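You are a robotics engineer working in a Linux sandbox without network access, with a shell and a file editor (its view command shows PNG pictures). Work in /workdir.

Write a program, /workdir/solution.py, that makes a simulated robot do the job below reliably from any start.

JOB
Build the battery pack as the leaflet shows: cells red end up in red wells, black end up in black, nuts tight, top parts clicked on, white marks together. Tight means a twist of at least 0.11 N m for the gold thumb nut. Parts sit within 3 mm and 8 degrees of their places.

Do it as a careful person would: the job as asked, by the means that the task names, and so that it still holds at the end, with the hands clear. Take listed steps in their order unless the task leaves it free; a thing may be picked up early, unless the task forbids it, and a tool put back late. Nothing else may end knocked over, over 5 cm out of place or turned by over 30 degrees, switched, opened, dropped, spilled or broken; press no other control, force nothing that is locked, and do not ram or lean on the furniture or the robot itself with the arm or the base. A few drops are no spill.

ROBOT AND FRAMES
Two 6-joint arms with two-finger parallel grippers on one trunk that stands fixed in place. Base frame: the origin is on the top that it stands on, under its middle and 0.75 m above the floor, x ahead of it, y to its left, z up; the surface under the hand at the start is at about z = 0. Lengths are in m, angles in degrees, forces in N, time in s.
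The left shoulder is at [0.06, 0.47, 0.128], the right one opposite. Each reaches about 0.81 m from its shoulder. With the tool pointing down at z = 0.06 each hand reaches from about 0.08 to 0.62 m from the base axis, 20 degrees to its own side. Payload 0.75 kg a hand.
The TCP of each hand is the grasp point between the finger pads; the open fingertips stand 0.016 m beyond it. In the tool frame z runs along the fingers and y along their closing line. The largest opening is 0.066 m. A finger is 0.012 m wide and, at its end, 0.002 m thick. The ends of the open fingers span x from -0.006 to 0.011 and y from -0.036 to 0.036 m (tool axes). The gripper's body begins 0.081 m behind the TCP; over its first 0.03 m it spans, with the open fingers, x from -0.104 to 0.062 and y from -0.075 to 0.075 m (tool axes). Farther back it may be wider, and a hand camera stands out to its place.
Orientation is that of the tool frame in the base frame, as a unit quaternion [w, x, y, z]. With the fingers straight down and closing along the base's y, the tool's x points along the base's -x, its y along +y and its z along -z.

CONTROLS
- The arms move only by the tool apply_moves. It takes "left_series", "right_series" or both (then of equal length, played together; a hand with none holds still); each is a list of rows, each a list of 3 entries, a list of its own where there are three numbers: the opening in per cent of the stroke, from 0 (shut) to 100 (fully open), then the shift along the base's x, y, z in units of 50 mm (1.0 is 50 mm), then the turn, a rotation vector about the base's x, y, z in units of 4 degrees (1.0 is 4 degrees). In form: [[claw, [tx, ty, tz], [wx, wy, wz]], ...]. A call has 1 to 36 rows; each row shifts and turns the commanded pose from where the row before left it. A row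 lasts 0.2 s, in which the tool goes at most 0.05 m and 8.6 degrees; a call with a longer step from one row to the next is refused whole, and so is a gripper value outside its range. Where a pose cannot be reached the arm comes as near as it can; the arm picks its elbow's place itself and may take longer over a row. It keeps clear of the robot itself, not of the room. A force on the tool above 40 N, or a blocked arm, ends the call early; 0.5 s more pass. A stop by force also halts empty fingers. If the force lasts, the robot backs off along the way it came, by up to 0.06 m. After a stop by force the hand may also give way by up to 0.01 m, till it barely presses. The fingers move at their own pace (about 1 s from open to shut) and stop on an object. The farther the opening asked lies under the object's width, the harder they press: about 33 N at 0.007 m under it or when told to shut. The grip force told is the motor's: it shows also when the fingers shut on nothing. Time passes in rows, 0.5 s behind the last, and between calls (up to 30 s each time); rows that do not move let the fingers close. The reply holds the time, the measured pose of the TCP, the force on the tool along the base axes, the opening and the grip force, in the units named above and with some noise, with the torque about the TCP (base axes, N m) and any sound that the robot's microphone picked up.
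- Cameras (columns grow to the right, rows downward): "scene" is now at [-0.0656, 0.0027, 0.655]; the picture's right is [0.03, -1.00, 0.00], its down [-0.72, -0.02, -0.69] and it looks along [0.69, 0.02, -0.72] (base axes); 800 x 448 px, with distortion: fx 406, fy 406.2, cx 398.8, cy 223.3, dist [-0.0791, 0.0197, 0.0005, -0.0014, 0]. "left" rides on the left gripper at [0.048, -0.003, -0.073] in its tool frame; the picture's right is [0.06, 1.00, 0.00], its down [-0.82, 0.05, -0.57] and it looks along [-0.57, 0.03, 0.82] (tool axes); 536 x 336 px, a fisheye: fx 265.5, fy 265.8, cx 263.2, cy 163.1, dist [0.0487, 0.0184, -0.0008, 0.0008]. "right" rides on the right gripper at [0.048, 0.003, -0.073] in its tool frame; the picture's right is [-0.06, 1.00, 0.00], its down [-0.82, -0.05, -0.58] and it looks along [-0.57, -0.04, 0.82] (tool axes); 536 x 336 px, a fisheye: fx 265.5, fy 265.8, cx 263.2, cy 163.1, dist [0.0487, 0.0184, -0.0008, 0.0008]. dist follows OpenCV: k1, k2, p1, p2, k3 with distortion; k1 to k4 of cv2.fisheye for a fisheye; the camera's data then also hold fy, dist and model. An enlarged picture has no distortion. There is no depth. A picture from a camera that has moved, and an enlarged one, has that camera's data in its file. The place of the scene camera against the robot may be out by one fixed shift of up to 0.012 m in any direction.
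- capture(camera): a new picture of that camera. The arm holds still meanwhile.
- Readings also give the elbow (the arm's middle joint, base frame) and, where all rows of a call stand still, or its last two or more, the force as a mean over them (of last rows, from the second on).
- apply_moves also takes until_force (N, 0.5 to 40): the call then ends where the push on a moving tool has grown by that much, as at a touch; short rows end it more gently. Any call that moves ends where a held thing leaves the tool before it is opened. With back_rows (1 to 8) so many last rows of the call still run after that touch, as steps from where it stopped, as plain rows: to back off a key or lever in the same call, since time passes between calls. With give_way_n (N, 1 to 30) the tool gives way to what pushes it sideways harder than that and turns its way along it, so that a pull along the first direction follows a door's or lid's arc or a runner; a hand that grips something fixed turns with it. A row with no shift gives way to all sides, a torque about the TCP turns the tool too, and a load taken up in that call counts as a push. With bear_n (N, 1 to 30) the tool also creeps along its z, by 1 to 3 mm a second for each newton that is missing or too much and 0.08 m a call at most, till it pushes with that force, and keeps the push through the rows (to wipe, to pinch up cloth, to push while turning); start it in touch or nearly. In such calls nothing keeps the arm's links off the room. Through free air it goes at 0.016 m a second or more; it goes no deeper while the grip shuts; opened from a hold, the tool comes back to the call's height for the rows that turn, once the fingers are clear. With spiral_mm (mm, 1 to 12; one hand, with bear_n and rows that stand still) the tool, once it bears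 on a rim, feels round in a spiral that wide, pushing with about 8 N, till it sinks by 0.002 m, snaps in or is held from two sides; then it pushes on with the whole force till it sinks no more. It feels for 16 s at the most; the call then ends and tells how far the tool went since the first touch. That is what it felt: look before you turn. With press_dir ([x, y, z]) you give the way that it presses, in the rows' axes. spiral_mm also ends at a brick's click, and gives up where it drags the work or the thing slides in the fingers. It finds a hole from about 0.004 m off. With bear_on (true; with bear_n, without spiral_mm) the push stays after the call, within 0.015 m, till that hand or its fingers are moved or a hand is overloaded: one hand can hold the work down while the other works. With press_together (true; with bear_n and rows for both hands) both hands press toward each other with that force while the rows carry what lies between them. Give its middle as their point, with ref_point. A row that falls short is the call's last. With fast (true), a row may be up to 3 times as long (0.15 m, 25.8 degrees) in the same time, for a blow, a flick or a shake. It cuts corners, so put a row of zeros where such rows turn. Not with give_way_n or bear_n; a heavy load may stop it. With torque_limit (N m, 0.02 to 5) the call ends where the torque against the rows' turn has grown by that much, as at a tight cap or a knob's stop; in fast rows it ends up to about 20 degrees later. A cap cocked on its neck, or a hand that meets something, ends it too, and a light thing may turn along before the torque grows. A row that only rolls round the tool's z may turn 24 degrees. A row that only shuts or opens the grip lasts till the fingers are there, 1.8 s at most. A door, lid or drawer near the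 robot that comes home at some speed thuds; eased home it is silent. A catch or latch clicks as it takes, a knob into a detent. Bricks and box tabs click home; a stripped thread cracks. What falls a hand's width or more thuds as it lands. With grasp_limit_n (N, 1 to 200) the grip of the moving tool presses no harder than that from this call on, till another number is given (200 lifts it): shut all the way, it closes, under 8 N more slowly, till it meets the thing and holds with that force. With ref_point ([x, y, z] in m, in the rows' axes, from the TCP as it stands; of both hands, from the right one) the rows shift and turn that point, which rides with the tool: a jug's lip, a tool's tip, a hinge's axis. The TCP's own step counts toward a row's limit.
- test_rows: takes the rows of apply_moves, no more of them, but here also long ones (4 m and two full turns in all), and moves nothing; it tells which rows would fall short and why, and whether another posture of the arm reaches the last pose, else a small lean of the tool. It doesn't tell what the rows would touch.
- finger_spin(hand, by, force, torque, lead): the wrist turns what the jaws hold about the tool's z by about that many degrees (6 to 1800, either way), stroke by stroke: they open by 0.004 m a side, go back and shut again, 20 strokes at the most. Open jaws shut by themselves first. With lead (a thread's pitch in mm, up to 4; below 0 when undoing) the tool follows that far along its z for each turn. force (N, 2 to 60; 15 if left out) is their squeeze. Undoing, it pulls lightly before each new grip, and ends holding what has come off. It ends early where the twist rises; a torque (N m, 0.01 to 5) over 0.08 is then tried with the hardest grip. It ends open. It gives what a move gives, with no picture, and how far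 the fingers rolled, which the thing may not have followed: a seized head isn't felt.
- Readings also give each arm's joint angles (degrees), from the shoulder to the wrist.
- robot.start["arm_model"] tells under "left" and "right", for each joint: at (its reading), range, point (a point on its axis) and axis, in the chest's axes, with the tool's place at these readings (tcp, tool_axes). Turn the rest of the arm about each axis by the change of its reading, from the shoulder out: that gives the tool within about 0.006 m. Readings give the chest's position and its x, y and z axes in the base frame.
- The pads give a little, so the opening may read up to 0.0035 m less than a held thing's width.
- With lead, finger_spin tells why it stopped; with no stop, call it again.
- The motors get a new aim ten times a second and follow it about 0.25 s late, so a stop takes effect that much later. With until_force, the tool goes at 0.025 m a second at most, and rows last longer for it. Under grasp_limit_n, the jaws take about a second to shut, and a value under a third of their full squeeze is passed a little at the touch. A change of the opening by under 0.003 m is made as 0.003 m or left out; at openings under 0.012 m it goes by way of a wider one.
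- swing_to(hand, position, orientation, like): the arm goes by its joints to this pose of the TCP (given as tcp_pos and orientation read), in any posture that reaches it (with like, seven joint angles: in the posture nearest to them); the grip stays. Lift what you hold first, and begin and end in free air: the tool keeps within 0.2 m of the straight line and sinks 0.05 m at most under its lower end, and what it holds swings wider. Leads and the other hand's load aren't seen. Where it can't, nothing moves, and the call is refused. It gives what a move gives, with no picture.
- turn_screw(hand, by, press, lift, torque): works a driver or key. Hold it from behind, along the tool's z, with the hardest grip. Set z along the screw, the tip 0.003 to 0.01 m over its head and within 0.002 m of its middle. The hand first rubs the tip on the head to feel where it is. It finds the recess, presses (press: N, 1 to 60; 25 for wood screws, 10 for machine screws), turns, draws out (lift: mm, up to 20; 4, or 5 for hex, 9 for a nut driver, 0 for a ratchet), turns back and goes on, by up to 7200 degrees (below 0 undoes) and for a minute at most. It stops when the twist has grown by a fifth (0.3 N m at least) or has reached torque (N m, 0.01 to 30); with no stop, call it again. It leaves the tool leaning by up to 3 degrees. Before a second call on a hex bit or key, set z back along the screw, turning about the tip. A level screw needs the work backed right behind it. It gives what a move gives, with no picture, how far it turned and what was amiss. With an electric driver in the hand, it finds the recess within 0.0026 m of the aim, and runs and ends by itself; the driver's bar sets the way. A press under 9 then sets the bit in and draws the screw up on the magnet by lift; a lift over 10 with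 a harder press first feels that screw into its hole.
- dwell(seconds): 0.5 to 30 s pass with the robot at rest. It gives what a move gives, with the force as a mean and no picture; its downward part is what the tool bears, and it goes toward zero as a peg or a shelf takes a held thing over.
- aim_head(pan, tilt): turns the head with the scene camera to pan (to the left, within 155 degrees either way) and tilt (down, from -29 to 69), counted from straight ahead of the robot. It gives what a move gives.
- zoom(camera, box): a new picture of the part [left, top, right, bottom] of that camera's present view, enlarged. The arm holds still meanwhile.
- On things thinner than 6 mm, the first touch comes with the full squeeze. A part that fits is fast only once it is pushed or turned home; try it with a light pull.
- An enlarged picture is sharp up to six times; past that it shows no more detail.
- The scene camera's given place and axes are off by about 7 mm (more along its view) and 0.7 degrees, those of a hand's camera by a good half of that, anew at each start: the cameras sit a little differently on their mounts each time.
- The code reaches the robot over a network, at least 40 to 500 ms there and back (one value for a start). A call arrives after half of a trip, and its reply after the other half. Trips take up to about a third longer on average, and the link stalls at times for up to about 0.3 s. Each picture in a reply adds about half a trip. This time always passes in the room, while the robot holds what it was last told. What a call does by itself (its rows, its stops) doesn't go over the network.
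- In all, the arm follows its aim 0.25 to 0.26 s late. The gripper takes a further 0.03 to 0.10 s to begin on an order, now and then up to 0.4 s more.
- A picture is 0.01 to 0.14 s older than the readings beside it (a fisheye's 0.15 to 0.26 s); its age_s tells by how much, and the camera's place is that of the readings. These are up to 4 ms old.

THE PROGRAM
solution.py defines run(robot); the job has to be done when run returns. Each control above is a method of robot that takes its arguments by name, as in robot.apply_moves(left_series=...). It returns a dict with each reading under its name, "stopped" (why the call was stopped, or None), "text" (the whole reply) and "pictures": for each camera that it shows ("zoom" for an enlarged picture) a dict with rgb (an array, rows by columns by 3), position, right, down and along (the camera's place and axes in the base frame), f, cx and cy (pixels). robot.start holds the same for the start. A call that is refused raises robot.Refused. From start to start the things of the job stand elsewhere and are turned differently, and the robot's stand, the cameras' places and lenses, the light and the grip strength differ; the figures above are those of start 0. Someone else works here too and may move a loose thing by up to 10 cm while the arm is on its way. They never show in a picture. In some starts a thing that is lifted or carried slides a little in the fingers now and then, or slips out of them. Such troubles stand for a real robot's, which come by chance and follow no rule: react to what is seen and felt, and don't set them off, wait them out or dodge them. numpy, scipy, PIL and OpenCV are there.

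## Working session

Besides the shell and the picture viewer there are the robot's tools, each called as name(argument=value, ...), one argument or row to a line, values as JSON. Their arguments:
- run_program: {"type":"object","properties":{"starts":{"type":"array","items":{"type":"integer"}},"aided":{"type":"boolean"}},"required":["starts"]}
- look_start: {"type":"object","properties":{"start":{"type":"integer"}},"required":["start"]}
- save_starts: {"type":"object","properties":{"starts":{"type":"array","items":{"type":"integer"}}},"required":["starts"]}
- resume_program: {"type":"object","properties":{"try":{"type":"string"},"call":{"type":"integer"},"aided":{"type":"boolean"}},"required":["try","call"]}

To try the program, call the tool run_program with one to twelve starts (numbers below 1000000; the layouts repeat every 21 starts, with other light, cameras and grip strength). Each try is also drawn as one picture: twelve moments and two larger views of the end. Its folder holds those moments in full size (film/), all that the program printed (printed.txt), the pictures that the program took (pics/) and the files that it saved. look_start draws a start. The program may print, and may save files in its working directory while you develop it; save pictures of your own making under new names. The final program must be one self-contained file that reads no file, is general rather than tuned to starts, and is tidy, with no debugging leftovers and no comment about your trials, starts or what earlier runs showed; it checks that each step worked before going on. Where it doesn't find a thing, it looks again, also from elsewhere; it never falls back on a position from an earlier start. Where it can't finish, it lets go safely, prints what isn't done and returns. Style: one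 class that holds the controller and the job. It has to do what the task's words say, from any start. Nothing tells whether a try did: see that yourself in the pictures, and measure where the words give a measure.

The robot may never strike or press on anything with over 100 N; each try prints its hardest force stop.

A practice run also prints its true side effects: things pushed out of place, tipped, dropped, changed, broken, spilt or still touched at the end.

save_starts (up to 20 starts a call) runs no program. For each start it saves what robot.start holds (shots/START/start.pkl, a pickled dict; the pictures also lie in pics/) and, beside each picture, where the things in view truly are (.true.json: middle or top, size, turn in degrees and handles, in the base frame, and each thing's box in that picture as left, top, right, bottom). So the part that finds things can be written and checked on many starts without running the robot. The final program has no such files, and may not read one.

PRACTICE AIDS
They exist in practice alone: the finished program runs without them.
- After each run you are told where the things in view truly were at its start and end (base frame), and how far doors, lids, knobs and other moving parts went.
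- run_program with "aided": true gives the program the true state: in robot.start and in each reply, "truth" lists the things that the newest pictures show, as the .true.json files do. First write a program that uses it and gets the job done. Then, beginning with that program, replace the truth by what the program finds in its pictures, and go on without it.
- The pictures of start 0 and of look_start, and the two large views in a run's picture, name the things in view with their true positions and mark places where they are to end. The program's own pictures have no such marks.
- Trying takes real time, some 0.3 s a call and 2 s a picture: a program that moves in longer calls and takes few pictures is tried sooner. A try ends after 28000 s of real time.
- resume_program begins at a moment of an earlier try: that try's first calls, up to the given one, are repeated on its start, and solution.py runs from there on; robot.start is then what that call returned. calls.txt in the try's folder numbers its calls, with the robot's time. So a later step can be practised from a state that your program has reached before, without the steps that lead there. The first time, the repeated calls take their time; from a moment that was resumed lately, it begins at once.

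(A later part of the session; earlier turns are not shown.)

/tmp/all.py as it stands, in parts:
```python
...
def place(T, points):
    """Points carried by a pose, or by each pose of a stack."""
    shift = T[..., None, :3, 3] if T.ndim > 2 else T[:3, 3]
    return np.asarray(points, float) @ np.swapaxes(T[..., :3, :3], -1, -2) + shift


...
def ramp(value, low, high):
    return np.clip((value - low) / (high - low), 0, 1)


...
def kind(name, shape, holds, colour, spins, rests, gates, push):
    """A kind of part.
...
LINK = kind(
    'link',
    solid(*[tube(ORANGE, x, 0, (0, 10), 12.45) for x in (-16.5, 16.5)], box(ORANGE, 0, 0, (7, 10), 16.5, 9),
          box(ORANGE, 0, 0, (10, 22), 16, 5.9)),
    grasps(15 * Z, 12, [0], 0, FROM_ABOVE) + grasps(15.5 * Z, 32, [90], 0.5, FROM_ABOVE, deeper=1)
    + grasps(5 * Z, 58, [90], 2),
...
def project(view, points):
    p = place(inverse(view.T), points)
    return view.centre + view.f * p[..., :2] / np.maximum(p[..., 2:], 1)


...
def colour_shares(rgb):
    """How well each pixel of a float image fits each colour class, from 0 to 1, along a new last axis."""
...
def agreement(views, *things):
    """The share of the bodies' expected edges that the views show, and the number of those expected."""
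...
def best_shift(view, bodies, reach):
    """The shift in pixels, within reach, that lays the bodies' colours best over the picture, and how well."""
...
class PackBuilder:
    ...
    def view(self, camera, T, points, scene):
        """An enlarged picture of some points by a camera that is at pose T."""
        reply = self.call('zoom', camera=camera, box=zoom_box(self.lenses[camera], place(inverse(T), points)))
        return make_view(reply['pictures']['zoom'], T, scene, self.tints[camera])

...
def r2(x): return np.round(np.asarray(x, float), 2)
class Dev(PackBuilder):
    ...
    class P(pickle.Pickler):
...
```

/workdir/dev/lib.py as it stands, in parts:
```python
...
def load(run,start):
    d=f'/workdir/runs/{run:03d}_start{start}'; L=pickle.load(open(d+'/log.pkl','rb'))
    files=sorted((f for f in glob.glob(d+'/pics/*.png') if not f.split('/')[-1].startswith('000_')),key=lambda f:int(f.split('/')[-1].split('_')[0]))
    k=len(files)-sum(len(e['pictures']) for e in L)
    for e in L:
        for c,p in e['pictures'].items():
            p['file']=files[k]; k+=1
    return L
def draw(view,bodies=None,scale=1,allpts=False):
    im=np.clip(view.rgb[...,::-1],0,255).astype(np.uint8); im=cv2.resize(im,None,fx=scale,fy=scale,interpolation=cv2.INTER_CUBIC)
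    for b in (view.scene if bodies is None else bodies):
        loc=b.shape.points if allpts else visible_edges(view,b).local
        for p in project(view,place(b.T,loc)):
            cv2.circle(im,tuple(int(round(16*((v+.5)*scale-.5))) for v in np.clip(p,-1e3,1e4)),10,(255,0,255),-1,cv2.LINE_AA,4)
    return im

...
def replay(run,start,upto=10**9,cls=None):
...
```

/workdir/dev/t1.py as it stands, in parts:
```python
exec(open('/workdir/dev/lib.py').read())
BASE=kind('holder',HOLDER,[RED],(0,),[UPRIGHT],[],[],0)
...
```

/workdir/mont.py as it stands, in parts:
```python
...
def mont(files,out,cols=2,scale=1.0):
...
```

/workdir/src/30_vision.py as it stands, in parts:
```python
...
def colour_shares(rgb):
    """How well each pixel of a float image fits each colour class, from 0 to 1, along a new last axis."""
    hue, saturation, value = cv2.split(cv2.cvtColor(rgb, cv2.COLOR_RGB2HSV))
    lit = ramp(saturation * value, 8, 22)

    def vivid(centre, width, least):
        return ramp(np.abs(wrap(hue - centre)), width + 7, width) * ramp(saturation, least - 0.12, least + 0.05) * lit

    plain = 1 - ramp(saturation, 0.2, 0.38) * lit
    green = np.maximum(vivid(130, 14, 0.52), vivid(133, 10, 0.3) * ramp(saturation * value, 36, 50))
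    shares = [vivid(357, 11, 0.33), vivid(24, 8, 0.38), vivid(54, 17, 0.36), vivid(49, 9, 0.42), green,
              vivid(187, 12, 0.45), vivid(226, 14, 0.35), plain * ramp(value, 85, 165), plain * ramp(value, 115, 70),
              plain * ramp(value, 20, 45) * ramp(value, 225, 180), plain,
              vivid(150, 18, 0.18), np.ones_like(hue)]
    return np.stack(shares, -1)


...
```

View /workdir/v/a.png

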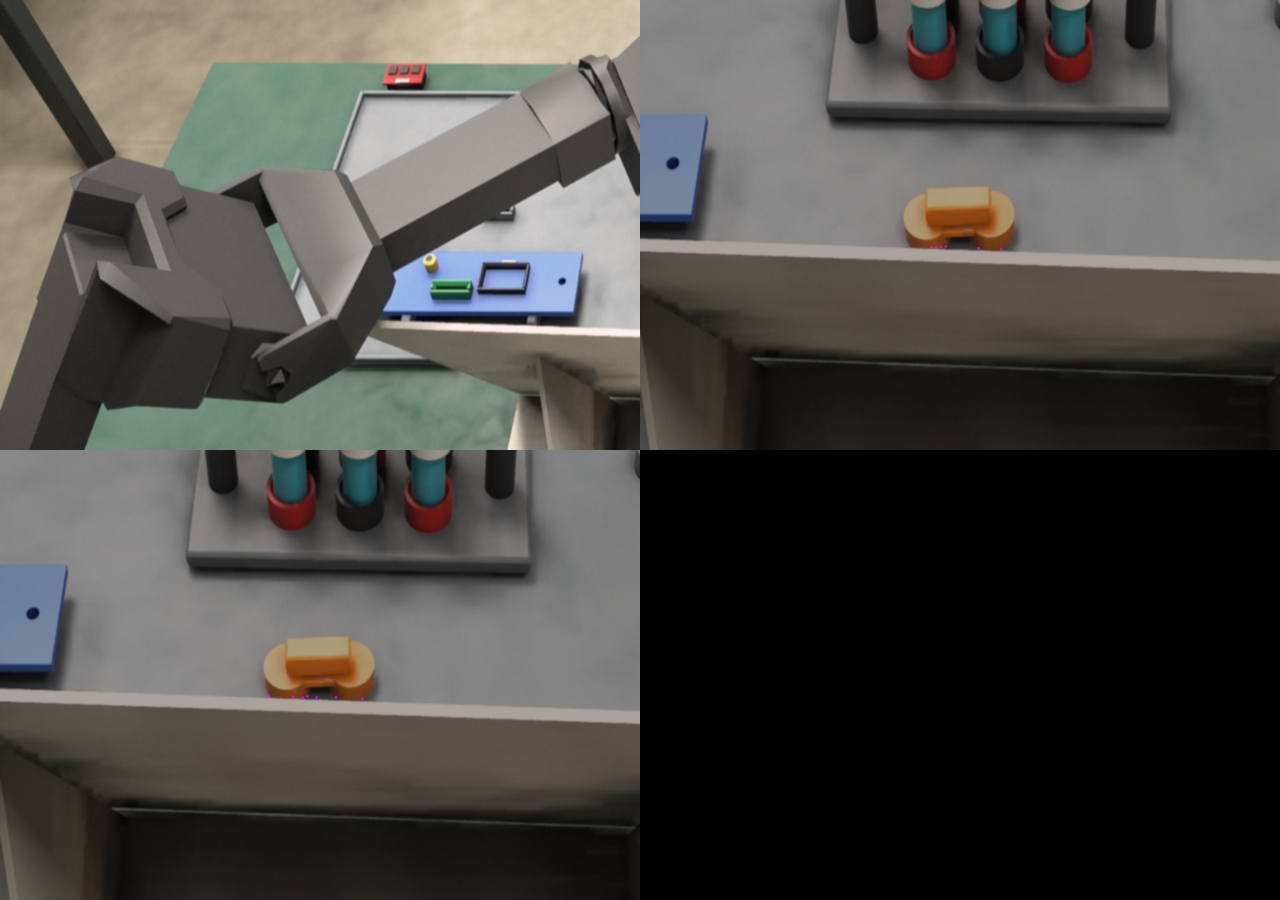

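```bash
cd /workdir; export OMP_NUM_THREADS=1 OPENBLAS_NUM_THREADS=1; cat > /tmp/t9.py <<'E'
exec(open('/workdir/dev/lib.py').read())
import builtins,os; P=builtins.print
os.chdir('/tmp')
rec0=recognise
def recognise(view,blob,kinds,floor):
    p=rec0(view,blob,kinds,floor)
    if p.kind is LINK:
        sc=view.scene; view.scene=sc+[p]
        px=project(view,place(p.T,[[0,0,22],[23,0,10],[-23,0,10]])).round().astype(int)
        px=np.clip(px,0,view.size-1)
        hsv=cv2.cvtColor(view.rgb[px[:,1],px[:,0]][None],cv2.COLOR_RGB2HSV)[0]
        P('   link',round(p.score,2),'up',round(p.T[2,2],2),'agree',r2(agreement([view],p)),'overlap',round(best_shift(view,[p],2)[1],2),'hsv',hsv.round(1).tolist() if 0 else [f'{h:.0f}/{s:.2f}/{v:.0f}' for h,s,v in hsv])
        view.scene=sc
    return p
class D(Dev):
    def calibrate(s,arm): raise End
for st in map(int,sys.argv[1:]):
    P(st); b=replay(34,st,cls=D); P('  ',' '.join(f'{p.kind.name[:3]}{p.score:.2f}{"" if p.T[2,2]>.9 else "(%.1f)"%p.T[2,2]}' for p in b.parts))
E
(python3 /tmp/t9.py 128 129 133 135 137 138 > /tmp/o1 2>&1 &  python3 /tmp/t9.py 140 142 143 144 145 146 > /tmp/o2 2>&1; wait); cat /tmp/o1 /tmp/o2
```

```text
128
   link 0.29 up 1.0 agree [  0.35 107.  ] overlap 0.53 hsv ['51/0.34/155', '37/0.66/154', '47/0.37/156']
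   link 0.23 up -1.0 agree [ 0.3 88. ] overlap 0.48 hsv ['24/0.67/160', '30/0.38/146', '27/0.67/148']
   link 0.45 up 1.0 agree [  0.52 120.  ] overlap 0.55 hsv ['46/0.43/162', '47/0.43/163', '38/0.55/163']
   link 0.24 up -1.0 agree [ 0.29 87.  ] overlap 0.53 hsv ['39/0.46/155', '24/0.87/134', '22/0.77/97']
   cov0.62 cel0.80 cel0.89 cel0.86 cel0.86 spa0.49 mod0.70 cap0.88 cel0.86 cel0.88 nut0.76 lin0.45 fus0.81(0.0) nut0.73
129
   link 0.82 up 1.0 agree [  0.82 100.  ] overlap 0.96 hsv ['28/0.63/245', '24/0.62/244', '25/0.70/242']
   link 0.87 up 1.0 agree [  0.87 125.  ] overlap 0.96 hsv ['28/0.58/229', '27/0.71/215', '24/0.61/228']
   link 0.89 up 1.0 agree [  0.89 108.  ] overlap 0.97 hsv ['27/0.69/235', '24/0.72/219', '25/0.69/230']
   cov0.69 cel0.93 cel0.88 cel0.97 spa0.58 lin0.82 lin0.87 mod0.67 cel0.77 cel0.78 cel0.81 nut0.88 lin0.89 fus0.81(0.0) nut0.89 cap0.93
133
   link 0.81 up 1.0 agree [  0.81 106.  ] overlap 0.96 hsv ['30/0.57/204', '26/0.63/201', '24/0.89/144']
   link 0.91 up 1.0 agree [ 0.91 76.  ] overlap 0.94 hsv ['29/0.46/207', '30/0.47/208', '34/0.25/77']
   link 0.0 up 1.0 agree [0. 0.] overlap 0.0 hsv ['0/0.00/128', '0/0.00/128', '39/0.23/46']
   link 0.66 up 1.0 agree [  0.66 113.  ] overlap 0.97 hsv ['30/0.58/203', '27/0.62/201', '27/0.62/202']
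   cov0.70 cel0.92 cel0.84 cel0.88 cel0.85 spa0.61 lin0.81 lin0.91 mod0.79 cel0.88 cel0.83 nut0.76 lin0.66 fus0.62(0.1) cap0.94 nut0.43(0.7)
135
   link 0.81 up 1.0 agree [  0.81 112.  ] overlap 0.95 hsv ['29/0.52/213', '25/0.54/208', '27/0.55/211']
   link 0.89 up 1.0 agree [  0.89 134.  ] overlap 0.97 hsv ['28/0.55/217', '28/0.56/215', '25/0.63/204']
   link 0.86 up 1.0 agree [  0.86 115.  ] overlap 0.95 hsv ['28/0.60/214', '25/0.67/206', '27/0.63/211']
   cel0.85 cel0.91 cel0.88 cel0.86 spa0.62 lin0.81 lin0.89 mod0.82 cel0.75 cel0.83 nut0.73 cov0.71 lin0.86 fus0.74(-0.0) nut0.67 cap0.96
137
   link 0.44 up -1.0 agree [ 0.46 78.  ] overlap 0.65 hsv ['7/0.06/52', '38/0.33/173', '38/0.38/173']
   link 0.51 up 1.0 agree [  0.53 105.  ] overlap 0.65 hsv ['42/0.38/165', '36/0.57/165', '43/0.32/134']
   link 0.8 up 1.0 agree [  0.82 102.  ] overlap 0.68 hsv ['40/0.41/165', '40/0.41/165', '33/0.58/166']
   cov0.46 cel0.85 cel0.81 cel0.81 cel0.87 spa0.57 lin0.44(-1.0) lin0.51 cel0.83 cel0.85 nut0.74 lin0.80 fus0.60(0.0) mod0.77 nut0.73 cap0.90
138
   link 0.77 up 1.0 agree [  0.77 113.  ] overlap 0.96 hsv ['32/0.50/192', '28/0.57/193', '28/0.56/192']
   link 0.86 up 1.0 agree [  0.86 109.  ] overlap 0.96 hsv ['31/0.53/194', '28/0.62/194', '28/0.77/187']
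   link 0.76 up 1.0 agree [  0.76 126.  ] overlap 0.85 hsv ['32/0.36/199', '28/0.41/199', '32/0.39/199']
   cel0.84 cel0.86 cel0.83 cel0.74 spa0.61 lin0.77 lin0.86 lin0.76 mod0.79 cel0.85 cel0.84 cov0.74 fus0.81(0.0) nut0.64 cap0.96
140
   link 0.75 up 1.0 agree [  0.75 108.  ] overlap 0.96 hsv ['30/0.54/216', '26/0.57/215', '26/0.58/215']
   link 0.91 up 1.0 agree [  0.91 127.  ] overlap 0.96 hsv ['30/0.62/217', '29/0.63/217', '26/0.69/215']
   link 0.69 up 1.0 agree [  0.69 116.  ] overlap 0.95 hsv ['29/0.68/219', '26/0.72/215', '26/0.71/218']
   cov0.76 cel0.87 cel0.70 cel0.85 cel0.86 spa0.64 lin0.75 lin0.91 fus0.79(0.0) mod0.79 cel0.89 cel0.82 nut0.83 lin0.69 nut0.85 cap0.94
142
   link 0.8 up 1.0 agree [  0.8 108. ] overlap 0.92 hsv ['34/0.53/197', '29/0.60/198', '26/0.80/171']
   link 0.88 up 1.0 agree [  0.88 121.  ] overlap 0.92 hsv ['33/0.50/194', '33/0.53/192', '28/0.59/194']
   link 0.84 up 1.0 agree [  0.84 114.  ] overlap 0.95 hsv ['32/0.46/193', '30/0.49/193', '27/0.54/193']
   cel0.82 cel0.95 cel0.85 cel0.79 spa0.63 lin0.80 lin0.88 fus0.75(0.0) mod0.77 cel0.88 cel0.83 nut0.79 cov0.68 lin0.84 nut0.70 cap0.93
143
   link 0.73 up 1.0 agree [ 0.73 86.  ] overlap 0.88 hsv ['29/0.72/220', '26/0.92/159', '28/0.76/218']
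   link 0.73 up 0.99 agree [ 0.73 80.  ] overlap 0.88 hsv ['29/0.74/221', '28/0.77/218', '28/0.85/205']
   link 0.84 up 1.0 agree [  0.84 100.  ] overlap 0.96 hsv ['28/0.63/220', '25/0.68/213', '25/0.66/213']
   cel0.86 cel0.89 cel0.85 cel0.79 spa0.63 lin0.73 lin0.73 mod0.89 cel0.93 cel0.81 nut0.83 cov0.61 lin0.84 fus0.93(0.0) nut0.74 cap0.96
144
   link 0.78 up 1.0 agree [  0.78 103.  ] overlap 0.95 hsv ['31/0.65/219', '27/0.70/217', '26/0.73/219']
   link 0.78 up 1.0 agree [  0.78 115.  ] overlap 0.86 hsv ['33/0.39/212', '29/0.40/212', '30/0.41/211']
   link 0.64 up 1.0 agree [  0.64 131.  ] overlap 0.94 hsv ['31/0.74/211', '29/0.79/209', '28/0.82/210']
   cel0.86 cel0.86 cel0.83 cel0.90 spa0.61 lin0.78 lin0.78 fus0.82(0.1) mod0.79 cel0.88 cel0.88 nut0.85 cov0.75 lin0.64 cap0.95
145
   link 0.79 up 1.0 agree [  0.79 110.  ] overlap 0.95 hsv ['31/0.53/205', '27/0.60/201', '29/0.57/205']
   link 0.84 up 1.0 agree [  0.84 130.  ] overlap 0.95 hsv ['31/0.43/201', '27/0.49/204', '31/0.44/201']
   link 0.87 up 1.0 agree [  0.87 104.  ] overlap 0.96 hsv ['31/0.57/204', '26/0.65/199', '25/0.92/148']
   cel0.87 cel0.82 cel0.91 cel0.83 spa0.55 lin0.79 lin0.84 mod0.76 nut0.72 cel0.88 cel0.79 nut0.83 cov0.69 lin0.87 fus0.70(-0.0) cap0.94
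146
   link 0.81 up 1.0 agree [  0.81 110.  ] overlap 0.97 hsv ['30/0.65/216', '27/0.69/210', '26/0.70/210']
   link 0.81 up 1.0 agree [  0.81 104.  ] overlap 0.95 hsv ['30/0.60/215', '29/0.78/205', '27/0.63/213']
   link 0.8 up 1.0 agree [  0.8 114. ] overlap 0.95 hsv ['29/0.65/220', '26/0.70/211', '27/0.69/214']
   cel0.84 cel0.88 cel0.84 cel0.87 spa0.65 lin0.81 lin0.81 mod0.80 cel0.87 cel0.80 nut0.89 cov0.84 lin0.80 fus0.83(0.0) nut0.91 cap0.94
```

```bash
cd /workdir; export OMP_NUM_THREADS=1 OPENBLAS_NUM_THREADS=1; cat > /tmp/t10.py <<'E'
exec(open('/workdir/dev/lib.py').read())
import builtins,os; P=builtins.print
for st in (128,137,129,138):
    L=load(34,st); 
    for cam in ('scene','left','right'):
        fs=[e['pictures']['zoom']['file'] for e in L if e['control']=='zoom' and e['args']['camera']==cam][:40:4]
        im=np.vstack([cv2.imread(f)[...,::-1].reshape(-1,3) for f in fs])
        P(st,cam,'median',np.median(im,0),'p99.9',np.percentile(im,99.9,axis=0),[ (np.histogram(im[:,c],[225,230,235,240,245,250,253,256])[0]/len(im)*1000).round().astype(int).tolist() for c in range(3)])
L=load(34,128); fs=[e['pictures']['zoom']['file'] for e in L if e['control']=='zoom' and e['args']['camera']=='scene']
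mont([cv2.resize(cv2.imread(f),(640,360)) for f in fs[2:4]+fs[16:20]],'/workdir/v/a.png',2)
E
python3 /tmp/t10.py
```

```text
128 scene median [181. 182. 183.] p99.9 [255. 255. 255.] [[13, 10, 10, 9, 8, 8, 37], [60, 32, 16, 9, 7, 5, 28], [51, 57, 58, 29, 11, 8, 45]]
128 left median [122. 121. 112.] p99.9 [255. 255. 255.] [[6, 5, 5, 4, 5, 4, 34], [2, 2, 3, 3, 3, 1, 14], [5, 6, 6, 3, 3, 2, 12]]
128 right median [ 99. 102.  96.] p99.9 [255. 252. 245.] [[7, 4, 6, 2, 0, 1, 3], [5, 3, 4, 3, 0, 1, 1], [4, 4, 1, 1, 1, 0, 0]]
137 scene median [163. 167. 157.] p99.9 [255. 255. 255.] [[2, 2, 2, 1, 2, 2, 24], [8, 3, 2, 1, 1, 1, 17], [10, 8, 3, 2, 2, 2, 39]]
137 left median [ 95. 105. 100.] p99.9 [255. 255. 255.] [[4, 5, 8, 16, 9, 4, 8], [3, 3, 4, 5, 13, 3, 8], [3, 3, 4, 4, 14, 5, 11]]
137 right median [100. 101.  99.] p99.9 [255. 255. 255.] [[3, 2, 2, 2, 2, 2, 23], [8, 2, 1, 1, 1, 1, 12], [6, 5, 1, 1, 1, 1, 9]]
129 scene median [121. 118. 103.] p99.9 [255. 255. 251.] [[1, 1, 1, 2, 2, 2, 9], [1, 1, 1, 1, 2, 2, 4], [1, 2, 1, 1, 1, 0, 1]]
129 left median [79. 73. 58.] p99.9 [255. 240. 232.] [[3, 2, 2, 2, 1, 2, 2], [1, 1, 2, 0, 0, 0, 0], [0, 2, 0, 0, 0, 0, 0]]
129 right median [58. 59. 56.] p99.9 [215. 219. 224.] [[0, 0, 0, 0, 0, 0, 0], [0, 0, 0, 0, 0, 0, 0], [1, 0, 0, 0, 0, 0, 0]]
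138 scene median [130. 127. 111.] p99.9 [242. 244. 240.] [[4, 14, 4, 1, 0, 0, 0], [1, 5, 5, 4, 1, 0, 0], [2, 1, 2, 1, 0, 0, 0]]
138 left median [112. 112.  99.] p99.9 [255. 255. 255.] [[4, 4, 4, 4, 5, 7, 44], [4, 3, 4, 3, 3, 4, 22], [2, 3, 3, 2, 2, 3, 11]]
138 right median [111. 105.  92.] p99.9 [255. 244. 240.] [[5, 10, 7, 8, 16, 3, 2], [6, 3, 7, 5, 1, 0, 0], [4, 4, 3, 1, 0, 0, 0]]
(1080, 1280, 3)
```

View /workdir/v/a.png

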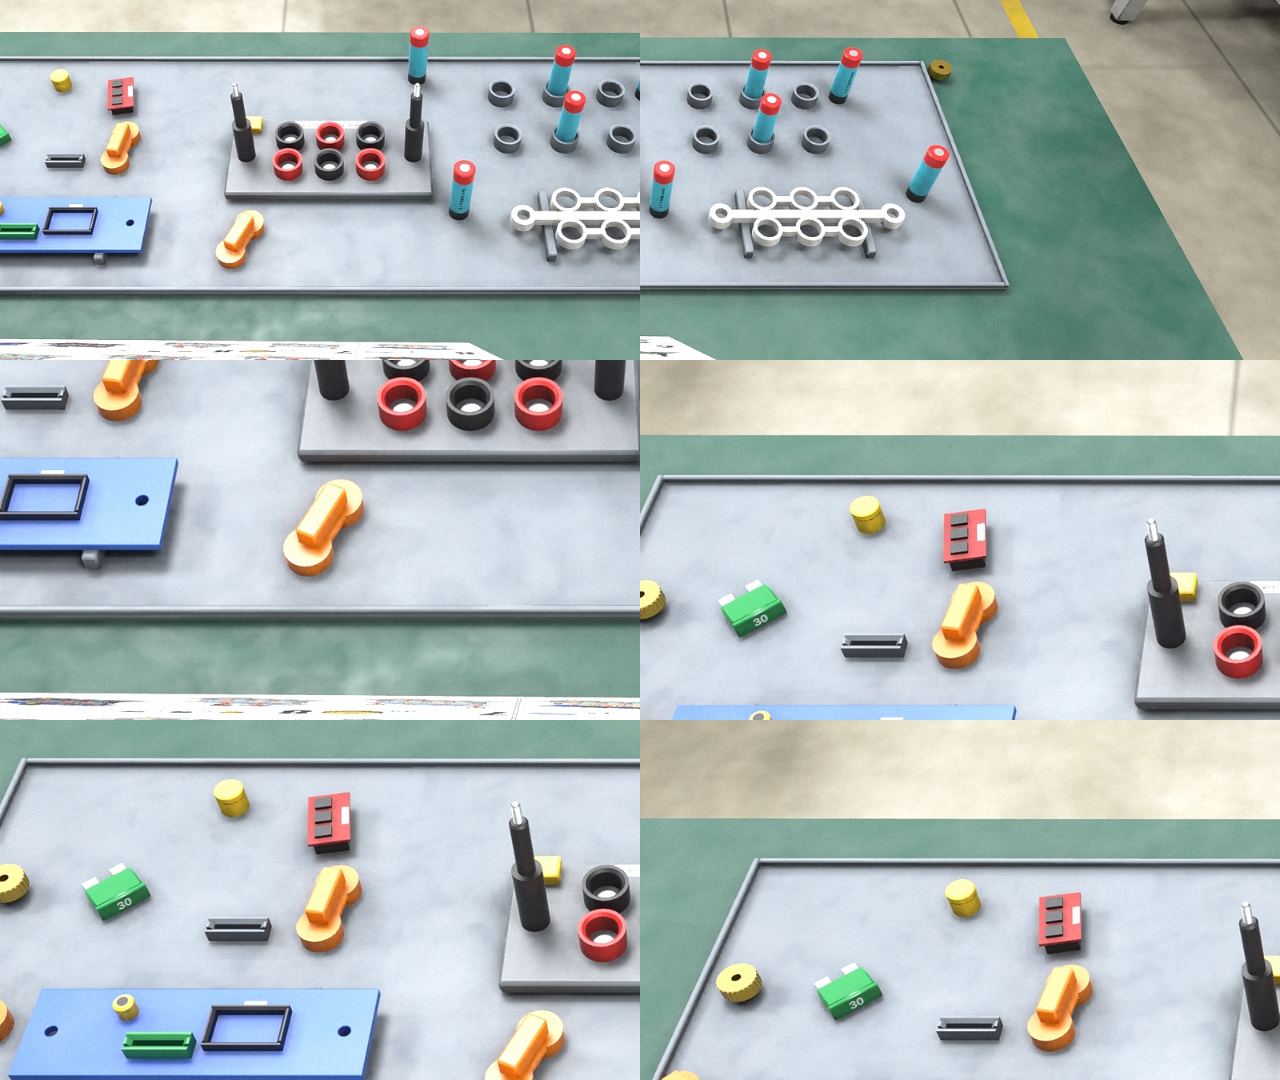

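```bash
cd /workdir; export OMP_NUM_THREADS=1 OPENBLAS_NUM_THREADS=1; python3 - <<'E'
import sys; sys.path.append('/workdir/dev'); from ed import sub
sub('30_vision','''    if tints:
        rgb /= np.median(tints, axis=0)
    few = rgb[rows, columns]
''','''    gain = 1 / np.median(tints or [np.ones(3)], axis=0)
    few = gain * rgb[rows, columns]
''')
sub('30_vision','''        rgb *= 128 / np.median(few[grey], axis=None if tints else 0)
    view.rgb = cv2.GaussianBlur(rgb, (0, 0), 0.7)
''','''        gain *= 128 / np.median(few[grey], axis=None if tints else 0)
    view.rgb, view.ceiling = cv2.GaussianBlur(np.float32(gain) * rgb, (0, 0), 0.7), np.float32(255 * gain)
''')
sub('30_vision','''def colour_shares(rgb):
    """How well each pixel of a float image fits each colour class, from 0 to 1, along a new last axis."""
''','''def colour_shares(rgb, ceiling):
    """How well each pixel of a float image fits each colour class, from 0 to 1, along a new last axis.

    A channel that is at its ceiling is overexposed, and is taken to be brighter than it shows.
    """
    rgb = rgb * (1 + BOOST * ramp(rgb / ceiling, 0.95, 0.995))
''')
sub('30_vision','''colour_shares(small).astype''','''colour_shares(small, view.ceiling).astype''')
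sub('30_vision','''colour_shares(profile)''','''colour_shares(profile, view.ceiling)''')
sub('30_vision','''SWELL = 0.4
''','''SWELL = 0.4
BOOST = 0
''')
E
cat > /tmp/t9.py <<'E'
exec(open('/workdir/dev/lib.py').read())
import builtins,os; P=builtins.print
os.chdir('/tmp')
rec0=recognise
def recognise(view,blob,kinds,floor):
    global BOOST
    out=[]
    for BOOST in (0.3,0.2,0):
        view.shares={}; p=rec0(view,blob,kinds,floor); out.append(f'{p.score:.2f}{"" if p.T[2,2]>.9 else "(%.1f)"%p.T[2,2]}')
    P(p.kind.name[:3]+'/'.join(out[::-1]),end=' ')
    return p
class D(Dev):
    def calibrate(s,arm): raise End
for st in map(int,sys.argv[1:]):
    P(st,end=': '); b=replay(34,st,cls=D); P()
E
(python3 /tmp/t9.py 128 129 133 135 137 138 > /tmp/o1 2>&1 &  python3 /tmp/t9.py 140 142 143 144 145 146 > /tmp/o2 2>&1; wait); cat /tmp/o1 /tmp/o2
```

```text
128: hol0.77/0.79/0.81 hol0.76/0.78/0.80 hol0.76/0.78/0.78 hol0.03/0.03/0.03 cov0.62/0.65/0.65 cel0.80/0.81/0.80 cel0.89/0.89/0.89 cel0.86/0.86/0.86 cel0.86/0.86/0.86 spa0.49/0.49/0.49 lin0.28/0.55/0.58 lin0.23(-1.0)/0.34(-1.0)/0.36(-1.0) mod0.70/0.70/0.71 nut0.17(0.7)/0.09(0.0)/0.14(-0.0) cap0.88/0.93/0.93 cel0.86/0.86/0.86 cel0.88/0.88/0.88 nut0.76/0.76/0.76 lin0.44/0.90/0.90 lin0.24(-1.0)/0.48/0.61 fus0.81(0.0)/0.81(0.0)/0.81(0.0) nut0.19(0.0)/0.11(0.0)/0.10(-0.0) nut0.73/0.73/0.73 
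129: hol0.85/0.85/0.84 hol0.85/0.85/0.84 hol0.85/0.85/0.84 cov0.69/0.69/0.66 cel0.93/0.93/0.93 cel0.88/0.88/0.88 cel0.97/0.97/0.97 spa0.58/0.57/0.53 lin0.82/0.82/0.82 lin0.87/0.87/0.86 mod0.68/0.68/0.68 cel0.77/0.77/0.77 cel0.78/0.78/0.78 cel0.81/0.81/0.81 nut0.88/0.88/0.88 lin0.89/0.89/0.89 fus0.81(0.0)/0.81(0.0)/0.81(0.0) nut0.89/0.89/0.91 cap0.93/0.91/0.91 
133: hol0.83/0.83/0.83 hol0.83/0.83/0.83 hol0.83/0.83/0.83 hol0.83/0.83/0.83 cov0.70/0.70/0.70 cel0.92/0.92/0.92 cel0.84/0.84/0.84 cel0.88/0.88/0.88 cel0.85/0.85/0.85 spa0.61/0.61/0.61 lin0.81/0.81/0.81 lin0.91/0.91/0.91 mod0.79/0.79/0.78 cel0.88/0.88/0.88 cel0.83/0.83/0.83 lin0.00/0.00/0.00 nut0.76/0.76/0.76 lin0.66/0.66/0.66 fus0.62(0.1)/0.60(0.1)/0.60(0.1) cap0.94/0.94/0.85 nut0.43(0.7)/0.43(0.7)/0.43(0.7) 
135: hol0.83/0.83/0.83 hol0.83/0.83/0.83 hol0.83/0.83/0.83 hol0.10/0.10/0.10 cel0.85/0.85/0.85 cel0.91/0.91/0.91 cel0.88/0.88/0.88 cel0.86/0.86/0.86 spa0.62/0.62/0.62 lin0.81/0.81/0.81 lin0.89/0.89/0.89 mod0.82/0.82/0.82 cel0.75/0.75/0.75 cel0.83/0.83/0.83 nut0.73/0.73/0.73 cov0.71/0.71/0.71 lin0.86/0.86/0.86 fus0.74(-0.0)/0.74(-0.0)/0.74(-0.0) nut0.67/0.67/0.67 cap0.96/0.96/0.96 
137: hol0.76/0.76/0.77 hol0.75/0.77/0.77 hol0.76/0.77/0.78 cov0.46/0.55/0.56 cel0.85/0.85/0.85 cel0.81/0.81/0.81 cel0.81/0.79/0.79 cel0.87/0.87/0.87 spa0.57/0.57/0.57 lin0.44(-1.0)/0.77/0.76 lin0.51/0.67/0.66 cel0.83/0.83/0.83 cel0.85/0.85/0.85 nut0.74/0.74/0.74 lin0.80/0.89/0.89 fus0.60(0.0)/0.61(0.0)/0.60(0.0) mod0.77/0.77/0.77 nut0.73/0.73/0.73 cap0.90/0.94/0.94 
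138: hol0.84/0.84/0.84 hol0.84/0.84/0.84 hol0.18/0.18/0.18 hol0.84/0.84/0.84 cel0.84/0.84/0.84 cel0.86/0.86/0.86 cel0.83/0.83/0.83 cel0.74/0.74/0.74 spa0.61/0.61/0.61 lin0.77/0.77/0.77 lin0.86/0.86/0.86 lin0.76/0.76/0.76 mod0.79/0.79/0.79 cel0.85/0.85/0.85 cel0.84/0.84/0.84 cov0.74/0.74/0.74 fus0.81(0.0)/0.81(0.0)/0.81(0.0) nut0.64/0.64/0.64 cap0.96/0.96/0.96 
140: hol0.82/0.82/0.81 hol0.82/0.82/0.81 hol0.82/0.82/0.81 hol0.82/0.81/0.81 cov0.76/0.76/0.76 cel0.87/0.87/0.87 cel0.70/0.70/0.70 cel0.85/0.85/0.85 cel0.86/0.86/0.86 spa0.64/0.64/0.62 lin0.75/0.75/0.75 lin0.91/0.91/0.91 fus0.79(0.0)/0.79(0.0)/0.79(0.0) mod0.79/0.79/0.79 cel0.89/0.89/0.89 cel0.82/0.82/0.82 nut0.83/0.83/0.83 lin0.69/0.69/0.69 nut0.85/0.85/0.85 cap0.94/0.94/0.68 
142: hol0.84/0.84/0.85 hol0.85/0.84/0.85 hol0.10/0.10/0.10 hol0.85/0.85/0.85 cel0.82/0.82/0.82 cel0.95/0.95/0.95 cel0.85/0.85/0.85 cel0.79/0.79/0.79 spa0.63/0.63/0.63 lin0.80/0.79/0.79 lin0.88/0.89/0.89 fus0.75(0.0)/0.75(0.0)/0.75(0.0) mod0.77/0.77/0.77 cel0.88/0.88/0.88 cel0.83/0.83/0.83 nut0.79/0.79/0.79 cov0.68/0.68/0.68 lin0.84/0.83/0.83 nut0.70/0.70/0.58 cap0.93/0.93/0.89 
143: hol0.86/0.86/0.86 hol0.86/0.86/0.86 hol0.10/0.10/0.10 hol0.85/0.85/0.85 cel0.86/0.86/0.86 cel0.89/0.89/0.89 cel0.85/0.85/0.85 cel0.79/0.79/0.79 spa0.63/0.63/0.63 lin0.73/0.73/0.73 lin0.73/0.73/0.73 mod0.89/0.89/0.89 cel0.93/0.93/0.93 cel0.81/0.81/0.81 nut0.83/0.83/0.83 cov0.61/0.61/0.61 lin0.84/0.84/0.84 fus0.93(0.0)/0.93(0.0)/0.91(0.0) nut0.74/0.74/0.74 cap0.96/0.96/0.96 
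144: hol0.82/0.83/0.82 hol0.81/0.82/0.82 hol0.82/0.82/0.82 hol0.10/0.11/0.10 cel0.86/0.86/0.86 cel0.86/0.86/0.86 cel0.83/0.83/0.83 cel0.90/0.90/0.90 spa0.61/0.61/0.53 lin0.78/0.78/0.78 lin0.78/0.78/0.78 fus0.82(0.1)/0.82(0.1)/0.82(0.1) mod0.79/0.79/0.79 cel0.88/0.88/0.88 cel0.88/0.88/0.88 nut0.85/0.85/0.85 cov0.75/0.75/0.75 lin0.64/0.64/0.64 cap0.95/0.95/0.93 nut0.26(0.7)/0.56/0.68 
145: hol0.83/0.83/0.83 hol0.83/0.83/0.83 hol0.05/0.05/0.05 hol0.83/0.83/0.83 cel0.87/0.87/0.87 cel0.82/0.82/0.82 cel0.91/0.91/0.91 cel0.83/0.83/0.83 spa0.55/0.55/0.55 lin0.79/0.79/0.79 lin0.84/0.83/0.83 mod0.76/0.76/0.76 nut0.72/0.72/0.72 cel0.88/0.88/0.88 cel0.79/0.79/0.79 nut0.83/0.83/0.83 cov0.69/0.69/0.69 lin0.87/0.87/0.87 fus0.70(-0.0)/0.70(-0.0)/0.70(-0.0) cap0.94/0.94/0.94 
146: hol0.87/0.87/0.87 hol0.87/0.87/0.87 hol0.86/0.86/0.86 cel0.84/0.84/0.84 cel0.88/0.88/0.88 cel0.84/0.84/0.84 cel0.87/0.87/0.87 spa0.65/0.65/0.65 lin0.81/0.81/0.81 lin0.81/0.81/0.81 mod0.80/0.80/0.80 cel0.87/0.87/0.87 cel0.80/0.80/0.80 nut0.89/0.89/0.89 cov0.84/0.84/0.84 lin0.80/0.80/0.80 fus0.83(0.0)/0.83(0.0)/0.83(0.0) nut0.91/0.91/0.91 cap0.94/0.94/0.94 
```

```bash
cd /workdir; export OMP_NUM_THREADS=1 OPENBLAS_NUM_THREADS=1; sed -i 's/vivid(24, 8, 0.38)/vivid(*ORG)/; s/^BOOST = 0$/BOOST = 0\nORG = 24, 8, 0.38/' src/30_vision.py
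cat > /tmp/t9.py <<'E'
exec(open('/workdir/dev/lib.py').read())
import builtins,os; P=builtins.print
os.chdir('/tmp')
rec0=recognise; ims=[]
def recognise(view,blob,kinds,floor):
    global BOOST,ORG
    out=[]
    for BOOST,ORG in ((0.2,(28,12,0.34)),(0.2,(26,10,0.36)),(0.2,(24,8,0.38)),(0,(24,8,0.38))):
        if BOOST and kinds[0] is not LINK: continue
        view.shares={}; p=rec0(view,blob,kinds,floor); out.append(f'{p.score:.2f}{"" if p.T[2,2]>.9 else "(%.1f)"%p.T[2,2]}')
        if len(out)==2 and p.score<0.62:
            sc=view.scene; view.scene=sc+[p]; ims.append(draw(view,[p])); view.scene=sc
    if p.kind is LINK: P(p.kind.name[:3]+'/'.join(out[::-1]),end=' ')
    return p
class D(Dev):
    def calibrate(s,arm): raise End
for st in map(int,sys.argv[1:]):
    P(st,end=': '); b=replay(34,st,cls=D); P()
if ims: mont([cv2.resize(i,(640,360)) for i in ims],'/workdir/v/a.png',2)
E
(python3 /tmp/t9.py 128 129 137 138 > /tmp/o1 2>&1 &  python3 /tmp/t9.py 142 143 144 145 > /tmp/o2 2>&1; wait); cat /tmp/o1 /tmp/o2
```

```text
128: lin0.28/0.55/0.61/0.62 lin0.23(-1.0)/0.34(-1.0)/0.37(-1.0)/0.37 lin0.44/0.90/0.89/0.89 lin0.24(-1.0)/0.48/0.56/0.63 
129: lin0.82/0.82/0.83/0.83 lin0.87/0.87/0.86/0.87 lin0.89/0.89/0.89/0.89 
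137: lin0.44(-1.0)/0.77/0.76/0.79 lin0.51/0.67/0.68/0.69 lin0.80/0.89/0.89/0.90 
138: lin0.77/0.77/0.78/0.78 lin0.86/0.86/0.86/0.87 lin0.76/0.76/0.75/0.78 
(720, 1280, 3)
142: lin0.80/0.79/0.80/0.80 lin0.88/0.89/0.89/0.88 lin0.84/0.83/0.83/0.83 
143: lin0.73/0.73/0.72/0.73 lin0.73/0.73/0.74/0.73 lin0.84/0.84/0.84/0.84 
144: lin0.78/0.78/0.78/0.78 lin0.78/0.78/0.78/0.78 lin0.64/0.64/0.64/0.65 
145: lin0.79/0.79/0.79/0.79 lin0.84/0.83/0.83/0.83 lin0.87/0.87/0.87/0.86 
```

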